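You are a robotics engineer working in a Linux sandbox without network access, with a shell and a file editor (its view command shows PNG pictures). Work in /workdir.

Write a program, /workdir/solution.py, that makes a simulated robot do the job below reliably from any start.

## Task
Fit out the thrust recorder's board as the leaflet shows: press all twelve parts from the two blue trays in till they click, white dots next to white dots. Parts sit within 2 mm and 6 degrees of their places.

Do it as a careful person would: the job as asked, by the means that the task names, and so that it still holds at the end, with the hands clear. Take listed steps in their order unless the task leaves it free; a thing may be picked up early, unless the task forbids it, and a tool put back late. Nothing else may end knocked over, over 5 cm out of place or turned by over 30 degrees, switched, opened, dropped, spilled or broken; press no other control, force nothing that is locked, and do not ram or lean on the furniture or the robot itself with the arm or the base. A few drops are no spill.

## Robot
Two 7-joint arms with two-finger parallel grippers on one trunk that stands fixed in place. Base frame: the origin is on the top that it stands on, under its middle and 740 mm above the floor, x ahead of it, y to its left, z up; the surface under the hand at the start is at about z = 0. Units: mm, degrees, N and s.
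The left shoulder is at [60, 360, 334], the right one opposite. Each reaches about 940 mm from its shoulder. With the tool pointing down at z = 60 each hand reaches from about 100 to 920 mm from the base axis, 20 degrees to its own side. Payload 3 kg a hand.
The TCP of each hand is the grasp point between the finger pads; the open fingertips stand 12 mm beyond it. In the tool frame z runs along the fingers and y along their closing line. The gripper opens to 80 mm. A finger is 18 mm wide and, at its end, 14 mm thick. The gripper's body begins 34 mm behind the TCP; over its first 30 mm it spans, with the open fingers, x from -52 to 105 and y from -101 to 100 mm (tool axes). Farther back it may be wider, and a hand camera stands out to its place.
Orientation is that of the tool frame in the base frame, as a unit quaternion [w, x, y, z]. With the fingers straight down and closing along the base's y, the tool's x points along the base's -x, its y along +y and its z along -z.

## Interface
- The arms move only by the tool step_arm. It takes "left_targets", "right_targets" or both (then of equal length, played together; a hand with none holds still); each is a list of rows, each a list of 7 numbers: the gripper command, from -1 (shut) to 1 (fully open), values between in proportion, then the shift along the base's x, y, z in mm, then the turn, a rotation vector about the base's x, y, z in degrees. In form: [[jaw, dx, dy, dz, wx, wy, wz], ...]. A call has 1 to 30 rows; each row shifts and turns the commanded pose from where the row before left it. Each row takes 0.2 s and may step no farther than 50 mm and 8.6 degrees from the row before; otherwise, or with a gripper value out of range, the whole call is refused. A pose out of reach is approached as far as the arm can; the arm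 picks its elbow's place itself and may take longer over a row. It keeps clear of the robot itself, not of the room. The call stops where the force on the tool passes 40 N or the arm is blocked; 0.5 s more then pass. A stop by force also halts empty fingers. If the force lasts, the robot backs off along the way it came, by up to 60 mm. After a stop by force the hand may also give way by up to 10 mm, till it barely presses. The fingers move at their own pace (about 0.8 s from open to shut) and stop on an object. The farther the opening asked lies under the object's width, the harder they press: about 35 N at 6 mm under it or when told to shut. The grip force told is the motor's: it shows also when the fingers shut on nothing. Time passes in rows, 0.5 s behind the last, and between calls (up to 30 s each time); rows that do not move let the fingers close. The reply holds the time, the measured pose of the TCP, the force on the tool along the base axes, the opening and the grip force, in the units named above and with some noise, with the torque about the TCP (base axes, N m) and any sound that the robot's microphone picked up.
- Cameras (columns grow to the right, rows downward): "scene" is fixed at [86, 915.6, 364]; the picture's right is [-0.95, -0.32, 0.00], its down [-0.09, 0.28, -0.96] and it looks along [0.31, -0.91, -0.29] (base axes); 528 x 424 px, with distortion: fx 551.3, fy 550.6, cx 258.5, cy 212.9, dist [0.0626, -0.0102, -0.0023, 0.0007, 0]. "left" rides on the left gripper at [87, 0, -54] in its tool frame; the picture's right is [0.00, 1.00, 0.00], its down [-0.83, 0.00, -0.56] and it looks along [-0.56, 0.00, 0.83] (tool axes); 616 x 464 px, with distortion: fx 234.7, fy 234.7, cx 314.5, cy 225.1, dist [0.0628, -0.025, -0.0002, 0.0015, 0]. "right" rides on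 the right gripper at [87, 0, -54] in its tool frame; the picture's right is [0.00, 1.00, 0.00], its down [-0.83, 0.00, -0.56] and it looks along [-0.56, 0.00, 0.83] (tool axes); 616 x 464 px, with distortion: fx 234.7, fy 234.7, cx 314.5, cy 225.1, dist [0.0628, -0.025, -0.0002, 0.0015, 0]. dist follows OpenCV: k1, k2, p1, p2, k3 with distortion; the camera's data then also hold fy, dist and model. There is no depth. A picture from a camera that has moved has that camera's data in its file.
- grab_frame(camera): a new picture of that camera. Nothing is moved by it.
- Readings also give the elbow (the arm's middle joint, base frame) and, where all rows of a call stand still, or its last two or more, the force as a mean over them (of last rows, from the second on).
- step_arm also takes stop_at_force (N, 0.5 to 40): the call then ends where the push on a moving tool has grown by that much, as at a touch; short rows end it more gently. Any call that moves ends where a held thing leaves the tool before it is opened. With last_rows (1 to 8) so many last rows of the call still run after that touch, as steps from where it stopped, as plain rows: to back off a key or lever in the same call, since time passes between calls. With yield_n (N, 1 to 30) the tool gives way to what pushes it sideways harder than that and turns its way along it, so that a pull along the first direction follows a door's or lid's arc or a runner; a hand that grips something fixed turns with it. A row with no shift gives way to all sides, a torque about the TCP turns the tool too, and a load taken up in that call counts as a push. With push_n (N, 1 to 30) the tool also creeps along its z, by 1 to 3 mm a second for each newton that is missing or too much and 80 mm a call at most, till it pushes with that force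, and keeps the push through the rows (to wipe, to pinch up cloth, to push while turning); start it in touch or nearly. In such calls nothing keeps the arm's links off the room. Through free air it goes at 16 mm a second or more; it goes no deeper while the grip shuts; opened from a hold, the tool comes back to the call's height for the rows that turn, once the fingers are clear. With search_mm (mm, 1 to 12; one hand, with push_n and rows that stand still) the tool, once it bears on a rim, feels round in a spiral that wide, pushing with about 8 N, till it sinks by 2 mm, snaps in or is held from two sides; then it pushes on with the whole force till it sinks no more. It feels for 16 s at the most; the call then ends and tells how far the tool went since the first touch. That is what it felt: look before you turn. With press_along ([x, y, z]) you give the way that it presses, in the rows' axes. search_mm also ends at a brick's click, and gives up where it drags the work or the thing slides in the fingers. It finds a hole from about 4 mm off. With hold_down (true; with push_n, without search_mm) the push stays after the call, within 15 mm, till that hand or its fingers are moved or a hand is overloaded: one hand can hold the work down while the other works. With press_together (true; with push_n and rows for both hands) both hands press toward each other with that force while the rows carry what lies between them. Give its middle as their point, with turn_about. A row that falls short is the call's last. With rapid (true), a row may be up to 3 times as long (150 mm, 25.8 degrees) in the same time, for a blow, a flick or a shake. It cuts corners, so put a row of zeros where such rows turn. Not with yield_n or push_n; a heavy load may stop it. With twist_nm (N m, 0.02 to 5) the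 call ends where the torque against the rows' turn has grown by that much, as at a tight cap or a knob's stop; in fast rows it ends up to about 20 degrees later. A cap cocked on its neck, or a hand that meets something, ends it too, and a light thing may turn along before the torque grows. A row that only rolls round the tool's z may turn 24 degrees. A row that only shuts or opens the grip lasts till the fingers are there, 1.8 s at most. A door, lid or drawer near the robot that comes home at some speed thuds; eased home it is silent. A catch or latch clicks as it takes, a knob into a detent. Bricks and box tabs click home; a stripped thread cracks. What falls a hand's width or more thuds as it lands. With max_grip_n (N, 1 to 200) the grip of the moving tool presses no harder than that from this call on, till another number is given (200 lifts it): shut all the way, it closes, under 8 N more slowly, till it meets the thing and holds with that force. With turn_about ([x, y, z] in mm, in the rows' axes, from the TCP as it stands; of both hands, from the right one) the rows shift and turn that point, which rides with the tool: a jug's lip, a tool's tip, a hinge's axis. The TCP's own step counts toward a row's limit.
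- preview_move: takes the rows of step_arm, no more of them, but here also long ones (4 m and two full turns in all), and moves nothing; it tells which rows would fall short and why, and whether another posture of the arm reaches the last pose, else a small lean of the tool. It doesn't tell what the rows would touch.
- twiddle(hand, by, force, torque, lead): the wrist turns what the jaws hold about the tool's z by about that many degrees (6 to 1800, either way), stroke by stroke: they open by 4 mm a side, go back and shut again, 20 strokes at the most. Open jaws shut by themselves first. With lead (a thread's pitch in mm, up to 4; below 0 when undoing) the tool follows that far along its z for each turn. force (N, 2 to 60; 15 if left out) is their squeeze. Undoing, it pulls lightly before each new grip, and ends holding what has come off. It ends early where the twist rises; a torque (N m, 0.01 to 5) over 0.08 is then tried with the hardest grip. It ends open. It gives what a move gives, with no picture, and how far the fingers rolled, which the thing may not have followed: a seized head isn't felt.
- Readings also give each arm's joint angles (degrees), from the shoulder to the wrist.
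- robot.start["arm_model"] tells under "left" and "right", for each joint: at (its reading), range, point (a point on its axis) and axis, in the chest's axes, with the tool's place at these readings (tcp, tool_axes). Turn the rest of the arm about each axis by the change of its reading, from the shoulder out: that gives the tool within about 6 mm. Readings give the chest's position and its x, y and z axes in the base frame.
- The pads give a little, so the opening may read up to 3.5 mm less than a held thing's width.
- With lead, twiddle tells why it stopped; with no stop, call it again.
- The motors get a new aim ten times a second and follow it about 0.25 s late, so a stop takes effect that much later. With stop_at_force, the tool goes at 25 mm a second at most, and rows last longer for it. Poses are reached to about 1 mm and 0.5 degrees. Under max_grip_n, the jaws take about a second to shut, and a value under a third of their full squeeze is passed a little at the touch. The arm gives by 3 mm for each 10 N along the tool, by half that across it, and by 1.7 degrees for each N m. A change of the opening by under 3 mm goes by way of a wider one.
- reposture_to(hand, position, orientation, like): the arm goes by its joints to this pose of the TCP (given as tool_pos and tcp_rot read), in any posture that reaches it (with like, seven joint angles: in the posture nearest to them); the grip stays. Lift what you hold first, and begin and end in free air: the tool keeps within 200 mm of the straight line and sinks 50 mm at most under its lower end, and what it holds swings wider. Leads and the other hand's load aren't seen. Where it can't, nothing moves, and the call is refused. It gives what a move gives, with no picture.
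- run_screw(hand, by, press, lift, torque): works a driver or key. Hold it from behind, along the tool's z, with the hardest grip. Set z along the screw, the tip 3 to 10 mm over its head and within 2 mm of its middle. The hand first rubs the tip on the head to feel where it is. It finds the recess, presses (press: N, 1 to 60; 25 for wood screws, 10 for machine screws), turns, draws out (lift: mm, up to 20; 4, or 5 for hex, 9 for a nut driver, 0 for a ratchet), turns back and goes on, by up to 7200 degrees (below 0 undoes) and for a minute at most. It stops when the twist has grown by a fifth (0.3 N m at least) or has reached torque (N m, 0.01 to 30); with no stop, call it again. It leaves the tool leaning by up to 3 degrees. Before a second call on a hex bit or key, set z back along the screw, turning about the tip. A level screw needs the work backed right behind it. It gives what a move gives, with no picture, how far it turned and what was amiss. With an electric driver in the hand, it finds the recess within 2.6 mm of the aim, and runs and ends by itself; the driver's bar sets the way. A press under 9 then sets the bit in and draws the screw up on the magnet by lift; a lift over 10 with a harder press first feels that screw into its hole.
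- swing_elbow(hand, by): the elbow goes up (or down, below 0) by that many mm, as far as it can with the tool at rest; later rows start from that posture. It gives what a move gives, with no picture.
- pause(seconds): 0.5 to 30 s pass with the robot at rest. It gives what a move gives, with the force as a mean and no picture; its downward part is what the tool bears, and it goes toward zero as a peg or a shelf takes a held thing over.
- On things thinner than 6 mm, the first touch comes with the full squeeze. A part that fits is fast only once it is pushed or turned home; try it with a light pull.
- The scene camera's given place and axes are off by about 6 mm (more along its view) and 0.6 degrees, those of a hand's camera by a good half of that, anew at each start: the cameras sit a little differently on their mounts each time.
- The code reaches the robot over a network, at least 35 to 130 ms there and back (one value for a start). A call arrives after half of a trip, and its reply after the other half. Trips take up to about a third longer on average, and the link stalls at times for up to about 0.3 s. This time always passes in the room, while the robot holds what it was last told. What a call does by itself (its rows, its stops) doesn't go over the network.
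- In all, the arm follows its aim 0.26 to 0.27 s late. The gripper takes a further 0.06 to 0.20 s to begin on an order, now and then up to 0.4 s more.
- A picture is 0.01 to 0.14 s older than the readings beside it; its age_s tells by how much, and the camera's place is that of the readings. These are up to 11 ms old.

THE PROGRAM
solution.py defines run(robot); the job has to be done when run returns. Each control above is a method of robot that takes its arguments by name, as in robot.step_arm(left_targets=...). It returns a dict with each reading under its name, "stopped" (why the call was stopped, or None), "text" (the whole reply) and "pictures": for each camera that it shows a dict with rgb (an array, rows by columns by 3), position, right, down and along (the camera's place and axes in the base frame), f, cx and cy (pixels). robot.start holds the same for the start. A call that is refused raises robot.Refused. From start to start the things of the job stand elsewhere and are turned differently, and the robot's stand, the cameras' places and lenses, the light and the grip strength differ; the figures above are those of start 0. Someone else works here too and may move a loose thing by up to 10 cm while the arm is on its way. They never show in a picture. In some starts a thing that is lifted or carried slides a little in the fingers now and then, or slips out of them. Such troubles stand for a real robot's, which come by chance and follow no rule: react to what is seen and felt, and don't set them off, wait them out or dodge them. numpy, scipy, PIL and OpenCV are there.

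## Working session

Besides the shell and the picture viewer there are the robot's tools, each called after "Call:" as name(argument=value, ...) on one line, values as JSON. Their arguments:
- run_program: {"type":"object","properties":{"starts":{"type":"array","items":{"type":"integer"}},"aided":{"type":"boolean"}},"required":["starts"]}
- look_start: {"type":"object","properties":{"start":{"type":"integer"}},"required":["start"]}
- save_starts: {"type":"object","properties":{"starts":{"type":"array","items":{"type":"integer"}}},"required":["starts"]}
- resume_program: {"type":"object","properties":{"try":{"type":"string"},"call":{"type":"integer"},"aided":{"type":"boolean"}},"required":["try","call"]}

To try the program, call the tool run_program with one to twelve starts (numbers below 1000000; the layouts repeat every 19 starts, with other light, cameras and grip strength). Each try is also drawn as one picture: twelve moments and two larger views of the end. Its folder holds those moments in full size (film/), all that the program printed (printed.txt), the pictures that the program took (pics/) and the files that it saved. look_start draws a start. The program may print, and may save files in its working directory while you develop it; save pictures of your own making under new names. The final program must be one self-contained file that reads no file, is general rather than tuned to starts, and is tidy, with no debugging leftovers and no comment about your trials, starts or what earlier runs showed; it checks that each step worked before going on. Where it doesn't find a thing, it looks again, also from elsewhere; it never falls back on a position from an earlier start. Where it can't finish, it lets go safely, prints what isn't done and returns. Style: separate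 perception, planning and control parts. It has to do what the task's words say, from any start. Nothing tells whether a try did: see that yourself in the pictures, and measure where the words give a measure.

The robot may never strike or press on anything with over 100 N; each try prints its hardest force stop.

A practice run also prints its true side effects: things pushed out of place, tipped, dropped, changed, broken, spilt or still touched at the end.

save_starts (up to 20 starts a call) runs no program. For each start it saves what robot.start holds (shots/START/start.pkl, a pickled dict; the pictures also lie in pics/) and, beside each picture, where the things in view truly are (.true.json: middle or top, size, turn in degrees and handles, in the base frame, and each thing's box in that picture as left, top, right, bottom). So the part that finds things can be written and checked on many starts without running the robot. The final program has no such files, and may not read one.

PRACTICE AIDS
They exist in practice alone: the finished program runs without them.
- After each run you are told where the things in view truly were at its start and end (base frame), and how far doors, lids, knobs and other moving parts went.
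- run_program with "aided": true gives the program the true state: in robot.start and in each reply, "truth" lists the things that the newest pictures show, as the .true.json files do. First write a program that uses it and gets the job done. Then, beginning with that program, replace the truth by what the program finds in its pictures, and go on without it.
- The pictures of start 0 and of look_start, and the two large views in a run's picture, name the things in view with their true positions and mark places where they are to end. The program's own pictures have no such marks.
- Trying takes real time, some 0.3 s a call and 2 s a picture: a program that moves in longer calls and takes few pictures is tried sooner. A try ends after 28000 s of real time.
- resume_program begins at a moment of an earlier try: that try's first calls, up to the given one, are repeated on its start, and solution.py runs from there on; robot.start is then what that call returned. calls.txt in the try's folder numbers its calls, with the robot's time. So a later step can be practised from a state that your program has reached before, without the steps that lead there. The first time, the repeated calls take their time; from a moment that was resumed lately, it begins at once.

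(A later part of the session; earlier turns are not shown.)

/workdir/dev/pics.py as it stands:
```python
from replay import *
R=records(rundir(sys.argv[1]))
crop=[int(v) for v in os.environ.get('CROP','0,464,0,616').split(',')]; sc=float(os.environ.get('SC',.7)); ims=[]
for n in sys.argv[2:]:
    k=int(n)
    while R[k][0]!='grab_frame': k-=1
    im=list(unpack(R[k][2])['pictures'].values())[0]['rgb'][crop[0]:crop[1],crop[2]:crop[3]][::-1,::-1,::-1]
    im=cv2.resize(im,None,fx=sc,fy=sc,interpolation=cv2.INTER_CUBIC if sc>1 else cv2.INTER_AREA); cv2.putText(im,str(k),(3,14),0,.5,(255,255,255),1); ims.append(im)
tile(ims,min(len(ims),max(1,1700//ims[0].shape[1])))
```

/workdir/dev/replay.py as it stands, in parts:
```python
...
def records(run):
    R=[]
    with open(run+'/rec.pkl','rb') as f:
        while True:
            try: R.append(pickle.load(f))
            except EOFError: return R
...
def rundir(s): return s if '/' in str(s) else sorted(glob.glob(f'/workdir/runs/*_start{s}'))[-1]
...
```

```bash
cd /workdir/runs; for s in 137 156 175 194; do echo == $s; cat 024_start$s/probe.txt | sed 's/\.0,/,/g; s/\.0\]/]/g' | cut -c1-190 | head -22; done; grep -h mode 024*/probe.txt
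```

```text
== 137
mode 1
clock [297, 264, 12] -40.0 1 tray [([365, 295, 7], -90, 0)]
z 22.0 0 short -0.1999999999999993 [297.7 263.9  22.7] w 24.3 ([-0.86, 0.44, 2.69], [-0.05, 0.08, -0.18])
  up 23.2 ([0.13, 0.01, -0.19], [-0.14, 0.1, 0.05])
  up 25.5 ([-0.04, 0.03, -1.81], [-0.09, 0.06, -0.02])
  up 29.9 ([0.07, 0.25, -1.82], [-0.11, 0.09, 0.06])
  up 38.1 ([-0.15, 0.18, -1.91], [-0.09, 0.06, -0.01])
  up 54.0 ([-0.05, -0.23, -1.94], [-0.12, 0.08, -0.06])
  tray [([361, 302, 33], -85, 10)] [([297, 265, 44], -40, 3)]
  wiggle z ([0.08, -0.04, -1.65], [-0.04, 0.08, 0])
  wiggle x ([0.43, -0.07, -1.53], [-0.06, 0.02, -0.01])
  wiggle y ([-0.12, -0.17, -1.85], [-0.05, 0.08, -0.01])
  then ([-0.07, -0.08, -1.72], [-0.1, 0.08, 0]) [([361, 301, 16], -85, 5)] [([297, 265, 28], -40, 2)]
clock [297, 265, 14] -40.0 1 tray [([361, 301, 7], -85, 0)]
z 24.6 0 short 0.29999999999999716 [296.  264.7  27.1] w 20.9 ([-0.09, 0.14, 0.27], [-0.02, 0.02, 0.01])
  up 28.4 ([-0.31, -0.06, -1.17], [0.05, 0.02, 0.04])
  up 31.1 ([0.07, 0.06, -1.34], [0.04, 0.02, -0.01])
  up 34.3 ([-0.05, -0.16, -1.27], [0.01, 0.02, -0.01])
  up 42.5 ([0.23, -0.22, -1.54], [-0.06, 0.03, 0])
  up 58.2 ([0.04, -0.05, -1.77], [-0.06, 0.07, 0.01])
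  tray [([360, 301, 25], -85, 9)] [([296, 265, 45], -40, 1)]
  wiggle z ([0.35, -0.04, -1.15], [-0.01, -0.03, -0.05])
== 156
mode 1
clock [298, 264, 12] -40.0 1 tray [([365, 295, 7], -90, 0)]
z 22.0 0 short 0.10000000000000142 [298.  264.   22.6] w 24.7 ([-0.21, 0.2, 0.95], [-0.03, 0.03, -0.16])
  up 23.4 ([-0.29, 0.05, -0.25], [-0.07, 0.1, 0.02])
  up 25.2 ([0.15, 0.05, -0.17], [-0.06, 0.06, 0.01])
  up 29.2 ([0.19, -0.13, -1.97], [-0.12, 0.07, 0.04])
  up 37.6 ([0.18, -0.04, -1.88], [-0.05, 0.07, 0.02])
  up 53.8 ([-0.12, -0.15, -1.81], [-0.09, 0.11, 0])
  tray [([362, 302, 32], -85, 9)] [([298, 265, 43], -39, 2)]
  wiggle z ([0.11, 0.01, -1.79], [-0.03, 0.06, -0.03])
  wiggle x ([-0.01, -0.04, -1.5], [-0.01, 0.04, -0.01])
  wiggle y ([0.07, 0.01, -1.54], [-0.06, 0.02, 0.01])
  then ([-0.19, 0.07, -1.84], [-0.07, 0.11, -0.01]) [([361, 301, 15], -85, 4)] [([296, 265, 27], -40, 2)]
clock [298, 264, 13] -39.0 1 tray [([363, 300, 7], -85, 0)]
z 24.6 0 short -0.10000000000000142 [298.  264.   25.7] w 21.0 ([-0.27, 0.41, 0.52], [0.01, 0, -0.01])
  up 27.1 ([0.2, -0.02, -1.31], [0.01, 0, -0.02])
  up 28.7 ([0.06, -0.05, -1.23], [-0.04, 0, -0.02])
  up 32.8 ([-0.14, -0.12, -1.38], [-0.02, 0.02, 0])
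  up 40.3 ([-0.09, 0.06, -1.61], [-0.02, 0.05, -0.02])
  up 56.6 ([0.27, 0.19, -2.12], [-0.04, 0.1, 0.08])
  tray [([361, 301, 27], -84, 9)] [([298, 264, 45], -39, 1)]
  wiggle z ([0.01, 0.01, -1.3], [-0.01, -0.06, -0.02])
== 175
mode 1
clock [297, 264, 12] -40.0 1 tray [([365, 295, 7], -90, 0)]
z 22.0 0 short 0.1999999999999993 [296.3 263.8  22.8] w 21.2 ([-0.36, 0.56, 0.48], [0.02, 0.01, -0.01])
  up 24.1 ([-0.18, -0.13, -1.57], [0.02, 0.01, 0.01])
  up 26.4 ([-0.12, 0.04, -1.39], [0.01, 0.04, -0.01])
  up 29.9 ([0.38, 0.14, -1.38], [-0.03, 0.03, 0.02])
  up 38.4 ([-0.09, 0.06, -1.75], [-0.05, 0.1, 0.04])
  up 54.3 ([-0.47, -0.15, -1.92], [-0.06, 0.09, 0.01])
  tray [([364, 297, 31], -85, 9)] [([300, 261, 44], -39, 1)]
  wiggle z ([0.17, -0.06, -1.46], [0, -0.02, 0.03])
  wiggle x ([0.13, 0.43, -1.37], [0.01, 0.02, 0])
  wiggle y ([-0.04, 0.22, -1.43], [-0.04, -0.03, 0])
  then ([-0.19, 0.09, -1.77], [-0.06, 0.04, 0.02]) [([365, 296, 16], -85, 5)] [([301, 260, 27], -39, 2)]
clock [301, 262, 13] -40.0 2 tray [([366, 298, 7], -85, 0)]
z 24.6 0 short 0.09999999999999787 [300.8 261.6  25.7] w 21.0 ([-0.21, -0.17, 0.1], [-0.01, 0, 0.01])
  up 27.2 ([-0.07, 0.21, -1.4], [0.01, 0.02, 0.01])
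  up 28.9 ([-0.07, 0, -1.61], [0.02, 0.03, -0.01])
  up 33.8 ([-0.05, 0, -1.29], [-0.05, 0.01, -0.04])
  up 41.8 ([0.17, -0.22, -1.5], [-0.05, 0.01, -0.01])
  up 57.0 ([0.04, 0.09, -1.92], [-0.06, 0.14, 0.11])
  tray [([365, 298, 28], -85, 9)] [([301, 262, 45], -40, 2)]
  wiggle z ([0.19, 0.05, -1.21], [0.01, -0.01, 0.02])
== 194
mode 1
clock [298, 264, 12] -40.0 1 tray [([365, 295, 7], -90, 0)]
z 22.0 0 short -0.5 [298.7 264.2  22.3] w 24.3 ([-0.09, 0.01, 2.74], [-0.08, 0.06, -0.18])
  up 23.3 ([0.34, -0.21, 0.03], [-0.12, 0.1, -0.01])
  up 24.4 ([-0.2, -0.01, -1.04], [-0.1, 0.11, -0.01])
  up 29.8 ([-0.13, -0.25, -1.93], [-0.09, 0.06, -0.01])
  up 38.1 ([0.08, 0.09, -2], [-0.07, 0.09, -0.04])
  up 53.7 ([-0.02, 0.05, -1.62], [-0.07, 0.09, 0])
  tray [([361, 302, 32], -85, 9)] [([297, 265, 43], -39, 3)]
  wiggle z ([-0.02, 0.11, -1.84], [-0.11, 0.05, -0.01])
  wiggle x ([0.22, -0.18, -1.34], [-0.04, 0.04, -0.05])
  wiggle y ([-0.01, -0.13, -1.49], [-0.01, 0.02, 0.02])
  then ([-0.04, 0.01, -1.6], [-0.08, 0.04, 0.01]) [([361, 302, 15], -84, 4)] [([297, 265, 27], -39, 2)]
clock [298, 265, 14] -40.0 1 tray [([363, 301, 7], -85, 0)]
z 24.6 0 short -0.40000000000000213 [297.6 264.6  26.5] w 20.8 ([-0.43, 0.22, 0.29], [0.03, -0.01, 0])
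  up 28.1 ([0.23, -0.19, -1.33], [0.03, -0.01, -0.01])
  up 29.7 ([0.18, 0.16, -1.41], [-0.04, -0.01, -0.02])
  up 33.5 ([-0.04, 0.12, -1.72], [0.01, 0.02, 0])
  up 42.6 ([0.14, -0.11, -1.54], [-0.04, 0.05, 0.02])
  up 58.6 ([-0.08, 0.01, -1.7], [-0.06, 0.04, 0.01])
  tray [([361, 300, 25], -85, 10)] [([298, 264, 45], -40, 1)]
  wiggle z ([-0.12, 0.03, -1.41], [-0.01, -0.02, -0.04])
mode 1
mode 1
mode 1
mode 1
mode 1
mode 1
```

```bash
cd /workdir/dev; export OMP_NUM_THREADS=1; tail -1 ag.log; cat > t_w.py <<'E'
from replay import *
import re
np.set_printoptions(precision=2,suppress=True,linewidth=220)
R=records(rundir(127))
for n in range(385,395):
    nm,k,r=R[n]
    if nm=='step_arm': print(n,np.array(k['right_targets']).sum(0)[1:4],r['right_tool_pos'],r['right_ft_force'],r['right_gripper_width'],r['t'],r['stopped'],[l for l in r['text'].split('\n') if 'heard' in l])
    else: print(n,nm,[(t['centre'],t['tilt']) for t in r.get('truth',[]) if 'clock' in t['name']])
for n in range(395,len(R)):
    if R[n][0]=='grab_frame':
        c=[(t['centre'],t['tilt']) for t in R[n][2].get('truth',[]) if 'clock' in t['name']]
        if c and n%5==0: print(n,c,end='')
E
python3 t_w.py; echo; cd ../runs; grep -H "passed its limit" 0[12]*/log.txt | grep -v SETBACK | cut -c1-60 | awk '{print $1,$2}' | cut -d/ -f1 | uniq -c | tr '\n' ' '; grep -h -A3 "passed its limit" 02[013]*/log.txt | grep -E "press|feel_t|ease" | cut -c1-220
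```

```text
020_start78 252
385 [ 0.   0.  -1.2] [325.6, -30.6, 39.2] [-2.5, -0.3, 6.6] 20.9 548.2 None []
386 [ 0.   0.  -1.2] [325.6, -30.6, 39.2] [-2.7, 0.5, 7.2] 20.9 549.4 None []
387 [ 0.   0.  -1.2] [325.5, -30.7, 38.4] [-2.1, -0.3, 8.6] 20.9 550.6 None []
388 [ 0.   0.  -1.2] [325.7, -30.6, 36.9] [-1.1, 0.1, 0.8] 20.9 551.6 stopped in row 3 (right hand): the force on the tool passed its limit at 40 N (the readings are from after the stop); the commanded pose is now the measured one ['heard: snap']
389 [ 0.   0.  -1.2] [325.7, -30.6, 36.9] [-1.2, -1.5, 2.5] 20.9 552.8 None []
390 [0.   0.   4.24] [325.7, -30.3, 39.7] [-3.4, -1.5, -2.2] 20.9 554.0 None []
391 [0. 0. 0.] [325.6, -30.4, 39.7] [-0.5, -0.6, 0.0] 26.0 556.1 None []
392 [ 0.   -0.04 42.  ] [326.3, -31.0, 82.8] [0.1, 0.0, -0.1] 26.0 557.9 None []
393 grab_frame [([326.0, -30.0, 30.0], 1)]
394 preview_move [([326.0, -30.0, 30.0], 1)]
425 [([326.0, -30.0, 30.0], 1)]435 [([326.0, -30.0, 30.0], 1)]505 [([326.0, -30.0, 30.0], 0)]590 [([326.0, -30.0, 30.0], 0)]650 [([326.0, -30.0, 30.0], 0)]690 [([326.0, -30.0, 30.0], 1)]705 [([326.0, -30.0, 30.0], 1)]715 [([326.0, -30.0, 30.0], 1)]750 [([326.0, -30.0, 30.0], 1)]775 [([326.0, -30.0, 30.0], 1)]790 [([326.0, -30.0, 30.0], 1)]805 [([326.0, -30.0, 30.0], 1)]825 [([326.0, -30.0, 30.0], 1)]860 [([326.0, -30.0, 30.0], 1)]875 [([326.0, -30.0, 30.0], 1)]895 [([326.0, -30.0, 30.0], 1)]920 [([326.0, -30.0, 30.0], 1)]950 [([326.0, -30.0, 30.0], 1)]985 [([326.0, -30.0, 30.0], 1)]1025 [([326.0, -31.0, 30.0], 2)]1160 [([325.0, -31.0, 30.0], 3)]1195 [([325.0, -31.0, 30.0], 3)]1235 [([325.0, -31.0, 30.0], 3)]1285 [([325.0, -31.0, 30.0], 3)]1300 [([325.0, -31.0, 30.0], 3)]1330 [([325.0, -31.0, 30.0], 3)]1345 [([325.0, -31.0, 30.0], 3)]
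      1 015_start3       1 015_start6       1 015_start8       2 019_start58       5 019_start60       3 019_start62       1 019_start65       3 019_start66       7 019_start68       3 019_start74       3 019_start75       1 020_start91       1 023_start116       1 023_start117       7 023_start118       1 023_start125       1 023_start127  460 press True h1.2 [348.6 104.1  37.2] y-6 t12 6.2/1 4.8/2 4.6/5 4.4/6 3.3/7 3.1/9 1.2/1 1.2/4 1.3/-6 side [-0.1  0. ] F [1. 0.] 
  51 feel_table_height 0.50 
 678 !!! SETBACK in press the left hand did not get where it was sent (stopped in row 5 (left hand): the force on the tool passed its limit at 43 N (the readings are from after the stop); the commanded pose is now the me
 771 press False h10.4 [364.6  54.   38.4] y0 t0 10.4/5 11.7/2 side [-0.4 -0.9] F [1. 1.] 
 795 !!! SETBACK in press the left hand did not get where it was sent (stopped in row 5 (left hand): the force on the tool passed its limit at 40 N (the readings are from after the stop); the commanded pose is now the me
 886 !!! SETBACK in press the left hand did not get where it was sent (stopped in row 5 (left hand): the force on the tool passed its limit at 40 N (the readings are from after the stop); the commanded pose is now the me
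1017 !!! SETBACK in press the left hand did not get where it was sent (stopped in row 2 (left hand): the force on the tool passed its limit at 44 N (the readings are from after the stop); the commanded pose is now the me
1120 !!! SETBACK in press the left hand did not get where it was sent (stopped in row 5 (left hand): the force on the tool passed its limit at 42 N (the readings are from after the stop); the commanded pose is now the me
  94 feel_table_height 0.20 
 390 press True h0.8 [326.  -31.5  36.1] y-269 t0 6.5/0 5.8/1 4.5/3 4.0/6 3.4/6 3.1/7 3.1/7 2.3/9 0.8/1 0.8/2 3.6/-2 side [-0.9  0.2] F [1. 1.] 
```

```bash
cd /workdir/dev; export OMP_NUM_THREADS=1; grep -E "^ *(107[0-9]|108[0-9]) " ../runs/023_start127/log.txt | cut -c1-150; grep -E "^ *(775|846|920) " ../runs/023_start127/log.txt | cut -c1-150; CROP=150,420,170,450 SC=1.45 python3 pics.py 127 1074 1079 1088 775 846 920
```

```text
1070    heard: snap
1071 press True h-0.5 [282.4 -78.9  39.4] y-240 t0 12.1/0 12.1/-0 11.1/0 10.1/-0 9.1/1 8.8/4 7.6/-0 7.4/0 6.4/1 5.3/0 4.3/-0 3.0/0 1.9/1 1.9/-0 0.4/1 
1074 refit 1v [ 0.2 -0.8 -0.  -5.4] s-1.0 TRUE d[ 0.7 -0.5  1.5] dyaw 112 tilt 0 
1077 follow_board True 0.60 [-0.5  0.4  0.2 -0. ] 
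1077 refit 1v [-0.4  0.4 -0.  -2.3] s-0.7 TRUE d[-0.4  1.1  1.6] dyaw 116 tilt 0 
1080    REFUSED reposture_to it found no way there; nothing moved
1082    REFUSED reposture_to it found no way there; nothing moved
1088 follow_board True 0.47 [ 0.1 -0.6 -0.1 -0.1] 
1088 refit 1v [-0.7 -1.1 -0.  -4.5] s-0.5 TRUE d[-0.4 -0.9  1.5] dyaw 113 tilt 0 
1088 sees_seated NO (6s)
 775 refit 1v [-0.1  0.4  0.   0.8] s-0.5 TRUE d[0.5 0.6 0.4] dyaw 1 tilt 90 
 775 !!! SETBACK in confirm the terminal plug is no longer where it was
 846 refit 3v [-0.   0.1  0.1 -0.1] s0.3 TRUE d[0.2 0.4 0.5] dyaw 0 tilt 90 
 846 !!! SETBACK in confirm the terminal plug is no longer where it was
 920 refit 1v [ 0.  -0.2  0.  -0.1] s4.4 TRUE d[0.4 0.  0.3] dyaw 0 tilt 90 
```

View /workdir/dev/v.png

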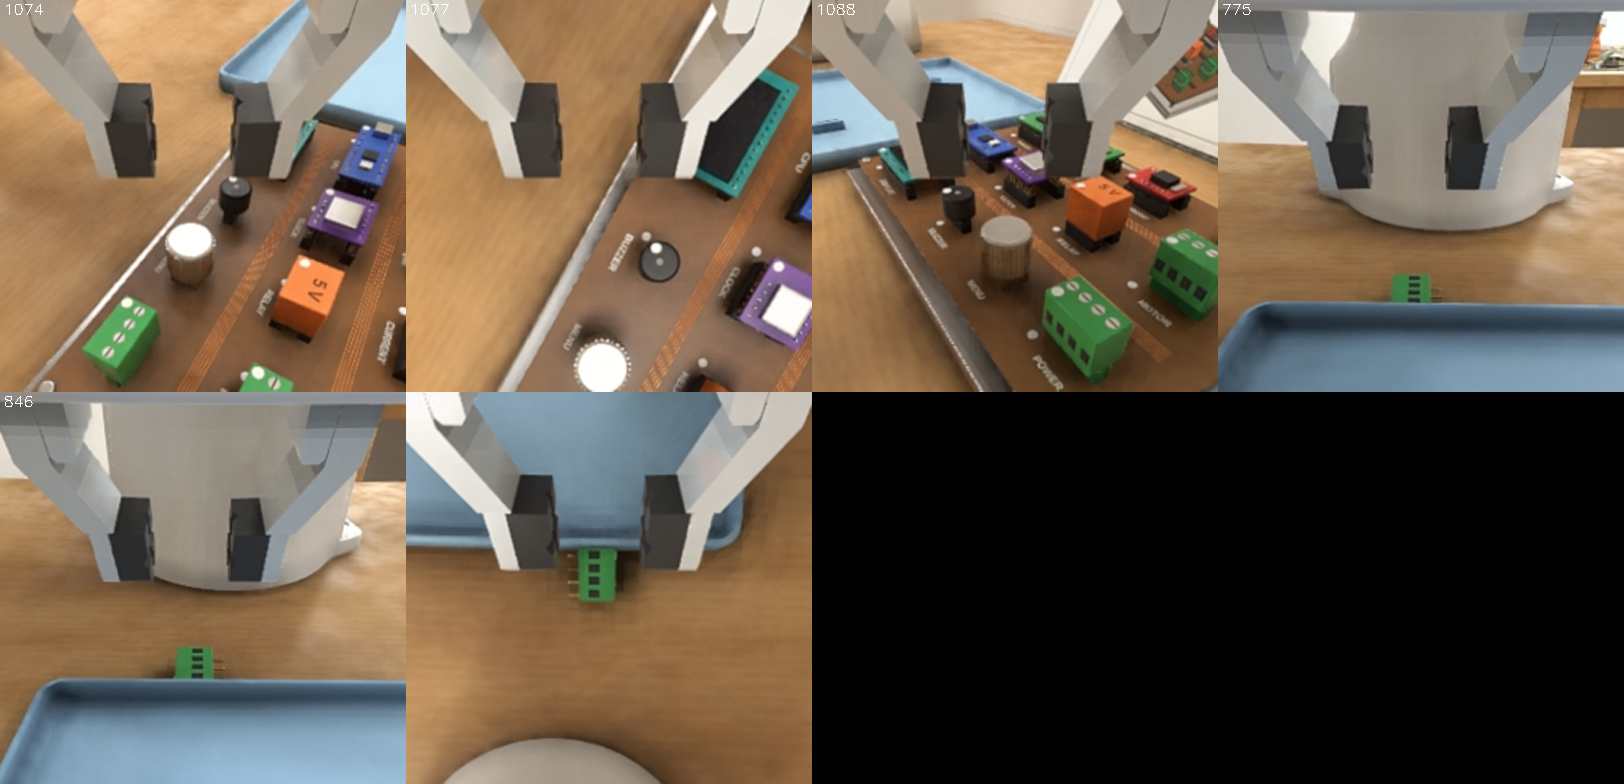

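```bash
cd /workdir; wc -l src/*; cat dev/mk.sh; cat dev/ag.log | tail -3; ls -la dev/ag1.pkl
```

```text
    92 src/a_head.py
    86 src/b_shape.py
   174 src/c_things.py
   226 src/d_view.py
   157 src/e_board.py
   251 src/f_parts.py
   138 src/g_survey.py
    77 src/l_links.py
   375 src/m_room.py
    78 src/n_sight.py
   125 src/o_holds.py
   170 src/p_plans.py
   302 src/r_arm.py
   203 src/s_scout.py
   298 src/t_job.py
  2752 total
#!/bin/bash
# usage: mk.sh [extra files]  -> solution.py
cd /workdir; cat src/[a-y]_*.py "$@" > solution.py; python3 -m py_compile solution.py && wc -l solution.py
020_start87 230
020_start86 244
020_start78 252
-rw-r--r-- 1 agent agent 389092 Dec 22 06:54 dev/ag1.pkl
```

```bash
cd /workdir; cat src/t_job.py
```

```text
# ======================================================================================================================
# Control: the job
# ======================================================================================================================

# For each kind: how high over its seat it meets the socket, the step to press by and the most force. Under the knob
# there is a push button, so it gets the lightest touch.
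PRESSES = {kind: (SHAFT_Z - kind.seat_z, .8, 6.) if kind is KNOB else (PIN_LENGTH, 1.2, 19.) for kind in KINDS}


class Fitter:
    """Fits the parts in the leaflet's order."""

    MOST_STEPS = 20  # for one socket
    HOVER_Z = 46.
    # For each new grip on a part, the presses to try: whether it is taken to have slid sideways, and the aim's offset.
    AIMS = (((False, 0, 0), (True, 0, 0), (False, 0, 0)),
            ((False, 0, 0), (False, 1.5, 0), (False, -1.5, 0)),
            ((False, 0, 0), (False, 0, 1.2), (False, 0, -1.2)))

    def __init__(self, robot):
        self.robot, self.scene = robot, Scene()
        self.hands = Hands(robot, self.scene)
        self.scout = Scout(self.hands, self.scene)
        self.failed_tools = []
        self.steps, self.misses = collections.Counter(), collections.Counter()

    def waiting(self):
        return [socket for socket in SOCKETS if socket not in self.scene.seated]

    def work(self):
        """Goes on step by step. After a setback, or if a part is heard to pop out, it first takes stock."""
        self.hands.rise()
        must_take_stock = True
        while True:
            label = self.waiting()[0].label if self.waiting() else 'the last look'
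            self.steps[label] += 1
            if self.steps[label] > self.MOST_STEPS:
                raise Setback(f'giving up on {label}')
            try:
                if must_take_stock or self.hands.sounds['pop']:
                    self.take_stock()
                    must_take_stock = False
                if self.waiting():
                    self.advance(self.waiting()[0])
                else:
                    self.inspect()
                    self.hands.park_both()
                    return
            except (Setback, self.robot.Refused) as setback:
                print(f'{label}: {setback}')
                must_take_stock = True

    def take_stock(self):
        self.make_safe()
        if not self.scout.has_bearings:
            self.scout.get_bearings()
        if self.hands.sounds['pop']:
            self.inspect()
        self.scout.survey()

    def inspect(self):
        """Makes sure that all the parts that went in still are."""
        arm, pops = self.hands.engage(self.hands.active), self.hands.sounds['pop']
        views = self.scout.views_of_board(arm.name)
        for socket in list(self.scene.seated):
            self.check_seated(arm, socket, views, not pops)
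        self.hands.sounds['pop'] -= pops

    def advance(self, socket):
        """Seats a part, or else brings it a step nearer to that."""
        part = self.scout.find(socket.kind)
        if self.scene.is_at_seat(part.kind, part.pose, socket) and not self.misses[socket] % 2:
            self.misses[socket] += 1
            self.scene.parts.remove(part)
            self.scene.seated.append(socket)
            self.check_seated(self.hands.engage(self.hands.active), socket, part.views, False)
            return
        is_upright = upper_side(part.kind, part.pose)[2] > .7
        main = self.try_directly if is_upright else self.try_by_handover
        for _ in range(2):
            if not stands_on_edge(part) and (main(part, socket) or self.try_moving(part)) or self.try_dragging(part):
                return
            self.failed_tools.clear()
            self.hands.park_both()
        raise Setback(f'there is no way to take the {part.kind.name}')

    def can_reach(self, hand, tool, *later):
        """Whether a hand has not yet failed at a pose, and can come down to it and to the later poses."""
        gaps = [tool.twist_to(other) for name, other in self.failed_tools if name == hand]
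        return (all(norm(gap[:3]) > 2.5 or norm(gap[3:]) > 10 for gap in gaps)
                and all(self.hands.reaches(hand, *way_down(pose)) for pose in (tool, *later)))

    def get_above(self, hand, tool, opening):
        """Takes a hand, open so far, to just short of a pose; tells whether there was a way."""
        arm = self.hands.engage(hand)
        arm.set_opening(opening)
        self.failed_tools.append((hand, tool))
        return self.hands.try_travel(arm, *way_down(tool))

    def try_directly(self, part, socket):
        for hand, hold, end in direct_plans(self.scene, part, socket, self.hands.active):
            tool = part.pose @ hold.tool
            if self.can_reach(hand, tool, end) and self.get_above(hand, tool, hold.opening):
                self.seat(self.pick(hand, part, hold), socket)
                return True
        return False

    def try_by_handover(self, part, socket):
        for hand, giver, taker, meeting, ends in handover_plans(self.scene, part, socket):
            other, tool = self.hands.arms[other_hand(hand)], part.pose @ giver.tool
            if (self.can_reach(hand, tool) and all(self.can_reach(other.name, end) for end in ends)
                    and self.hands.reaches(hand, meeting @ giver.tool, meeting @ giver.tool @ BACK_OFF)
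                    and self.hands.reaches(other.name, meeting @ taker.tool @ STAND_OFF, meeting @ taker.tool)
                    and self.get_above(hand, tool, giver.opening)):
                self.hand_over(self.pick(hand, part, giver), other, taker, meeting)
                if seat_choices(self.scene, socket, other.name, other.load.grip, taker.letting_go):
                    self.seat(other, socket)
                else:
                    self.put_down(other)
                return True
        return False

    def try_moving(self, part):
        for hand, hold in move_plans(self.scene, part):
            tool = part.pose @ hold.tool
            rests = itertools.islice(resting_tools(self.scene, hand, tool, part.kind, hold.tool.inv(), hold), 0, 8, 2)
            if (self.can_reach(hand, tool) and any(self.can_reach(hand, rest) for rest in rests)
                    and self.get_above(hand, tool, hold.opening)):
                self.put_down(self.pick(hand, part, hold))
                return True
        return False

    def try_dragging(self, part):
        for hand, opening, tool, shift in drag_plans(self.scene, part):
            if self.can_reach(hand, tool) and self.get_above(hand, tool, opening):
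                self.drag(self.hands.arms[hand], part, part.pose.inv() @ tool, shift)
                self.scout.survey()
                return True
        return False

    def pick(self, hand, part, hold):
        """Takes the part that the hand is above. If a finger lands on something, it comes in a little to one side."""
        arm = self.hands.arms[hand]
        for aside in (0, 1.3, -1.3):
            self.scout.confirm(part, arm)
            if arm.ease_in(part.pose @ hold.tool @ Pose(aside * Y), -Z, 12., 5.) < 2:
                arm.grip(part.kind, part.pose, hold)
                arm.load.origins.append(arm.pose)
                self.scene.parts.remove(part)
                self.failed_tools.pop()
                arm.leave()
                return arm
            arm.follow(approach(part.pose @ hold.tool), 14., 2)
        raise Setback(f'the fingers met something above the {part.kind.name}')

    def drag(self, arm, part, touch, shift):
        """Sets the fingertips on the part that the hand is above, at a pose in its frame, and draws it along."""
        self.scout.confirm(part, arm)
        arm.ease_in((part.pose @ touch).shifted(-3 * Z), -Z, 12., 3.)
        arm.rub(shift, 5.)
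        arm.leave()

    def hand_over(self, one, other, taker, meeting):
        """One hand holds its part up at the meeting pose, and the other takes it by the top."""
        tool = meeting @ one.load.grip.inv()
        if not self.hands.try_travel(one, tool, tool @ BACK_OFF):
            raise Setback(f'the {one.name} hand cannot hold the {one.load.kind.name} out')
        givers_view = self.scout.check_grip(one).unmasked()
        kind, pose = one.load.kind, one.pose @ one.load.grip
        other.set_opening(taker.opening + 2)
        views = self.scout.views_of_offered(other, pose @ taker.tool)
        pose, facing, dot = fit_offered(kind, givers_view, views, pose)
        if kind.key == 360 and dot < 250:
            raise Setback(f'the {kind.name} does not show its dot to the {other.name} hand')
        tool = pose @ taker.tool
        if other.ease_in(tool, tool.R[:, 2], 8., 3.) > 2.5:
            raise Setback(f'the {other.name} hand met something before the {kind.name}')
        other.grip(kind, pose, taker)
        other.load.grip = other.load.grip @ facing
        one.release(8)
        one.follow([one.pose @ BACK_OFF], 15.)
        other.play(other.still(1))
        self.hands.engage(other.name)

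    def hover(self, arm, socket):
        """Brings the held part over its socket. Gives the seat, in the board's frame, that it is lined up with."""
        scene, load = self.scene, arm.load
        for _, seat in seat_choices(scene, socket, arm.name, load.grip, load.hold.letting_go, arm.pose)[:6]:
            goal = scene.board @ seat
            if self.hands.try_travel(arm, goal.at_height(self.HOVER_Z) @ load.grip.inv(), goal @ load.grip.inv()):
                return seat
        raise Setback(f'the {load.kind.name} cannot be brought to its socket as it is held')

    def line_up(self, arm, socket, is_sideways):
        """Hovers till one view shows both the part and the board where they are taken to be. Gives the seat."""
        for _ in range(5):
            seat = self.hover(arm, socket)
            planned = self.scene.board @ seat @ arm.load.grip.inv()
            if not self.scout.follow_board(self.scout.check_grip(arm, is_sideways)):
                self.scout.spot_board(self.scout.view_from(arm.name, overhead_poses(self.scene.board.p[1])))
                continue
            change = planned.twist_to(self.scene.board @ seat @ arm.load.grip.inv())
            if norm(change[:3]) < 3 and norm(change[3:]) < 3:
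                return seat
        raise Setback(f'the {socket.kind.name} could not be lined up with its socket')

    def seat(self, arm, socket):
        """Presses the held part home. If it misses, it is lined up anew; after a new grip also a little to one side."""
        kind, load, taken = socket.kind, arm.load, arm.load.grip.p
        for is_sideways, along, across in self.AIMS[self.misses[socket] % len(self.AIMS)]:
            load.grip = Pose(taken, load.grip.R)
            seat = self.line_up(arm, socket, is_sideways)
            goal = self.scene.board @ seat @ load.grip.inv()
            has_clicked, _ = arm.press(goal.shifted(rot(Z * yaw_of(goal)) @ [along, across, 0]), *PRESSES[kind])
            if has_clicked or arm.is_held_down():
                self.let_go_of_seated(arm, socket, has_clicked)
                return
            arm.follow([arm.pose.at_height(goal.p[2] + self.HOVER_Z - kind.seat_z)], 8.)
        self.misses[socket] += 1
        raise Setback(f'the {kind.name} does not go in as it is held')

    def let_go_of_seated(self, arm, socket, has_clicked):
        """Lets go of a part in its socket and checks on it. The buzzer also goes in askew; then it must be taken anew."""
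        arm.release()
        arm.leave()
        view = self.scout.plain(arm.look())
        if socket.kind is BUZZER and abs(buzzer_spin(view, self.scene.board @ socket.seat)) > MOST_TURN:
            raise Setback('the buzzer has gone in askew')
        self.scene.seated.append(socket)
        self.check_seated(arm, socket, [view], has_clicked)

    def check_seated(self, arm, socket, views, has_clicked):
        """A part counts as home by two of three signs: it clicked, it is seen there, it is felt at the right height."""
        is_seen = self.scout.sees_seated(arm.name, socket, views)
        if not (has_clicked and is_seen):
            clicks_now, height = self.push_home(arm, socket)
            if (has_clicked or clicks_now) + is_seen + (abs(height) < 1) < 2:
                self.scene.seated.remove(socket)
                raise Setback(f'the {socket.kind.name} has not stayed in its socket')

    def push_home(self, arm, socket):
        """Presses on the part in a socket with the shut fingertips. Tells whether it clicked and how high it stands."""
        kind = socket.kind
        arm.set_opening(0)
        for tool in pushing_tools(self.scene, socket, arm.name, kind.seat_z + kind.height_in_the_middle):
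            if self.hands.try_travel(arm, *way_down(tool)):
                outcome = arm.press(tool, *PRESSES[kind])
                arm.leave()
                return outcome
        return False, np.inf

    def put_down(self, arm):
        """Lowers the held part till it touches the table or a tray, at a place with room round it, and lets it go."""
        self.hands.engage(arm.name)
        load = arm.load
        goals = resting_tools(self.scene, arm.name, arm.pose, load.kind, load.grip, load.hold)
        if not any(self.hands.try_travel(arm, *way_down(goal)) for goal in itertools.chain(goals, load.origins)):
            raise Setback(f'there is no room to put the {load.kind.name} down')
        self.scout.check_grip(arm)
        arm.follow([arm.pose.shifted(-26 * unit(Z - arm.pose.R[:, 2]))], 15.)
        arm.feel(-24 * Z, 3.)
        self.scene.parts.insert(0, Part((load.kind,), (arm.pose @ load.grip)(load.kind.shape.middle)))
        arm.release(2)
        arm.leave()

    def make_safe(self):
        """Draws the hands back from whatever they are at, puts down what they hold and parks them."""
        arms = sorted(self.hands.arms.values(), key=lambda arm: arm.load is not None)
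        for arm, other in zip(arms, arms[::-1]):
            if arm.body.at(arm.pose).gap(other.body.at(other.pose), 40.) < 40:
                arm.follow([arm.pose @ Pose(-90 * Z)], 15.)
            elif arm.body.at(arm.pose).bottom() < self.HOVER_Z - 8:
                arm.leave()
        for arm in arms:
            if arm.load:
                self.put_down(arm)
        self.hands.park_both()

    def give_up(self):
        for _ in range(3):
            try:
                self.make_safe()
                return
            except (Setback, self.robot.Refused) as setback:
                print(f'while letting go: {setback}')


def run(robot):
    fitter = Fitter(robot)
    try:
        fitter.work()
    except (Setback, robot.Refused) as setback:
        print(setback)
        fitter.give_up()
    left = [socket.label for socket in fitter.waiting()]
    print(f'not done: {", ".join(left)}' if left else 'all twelve parts are in')
```

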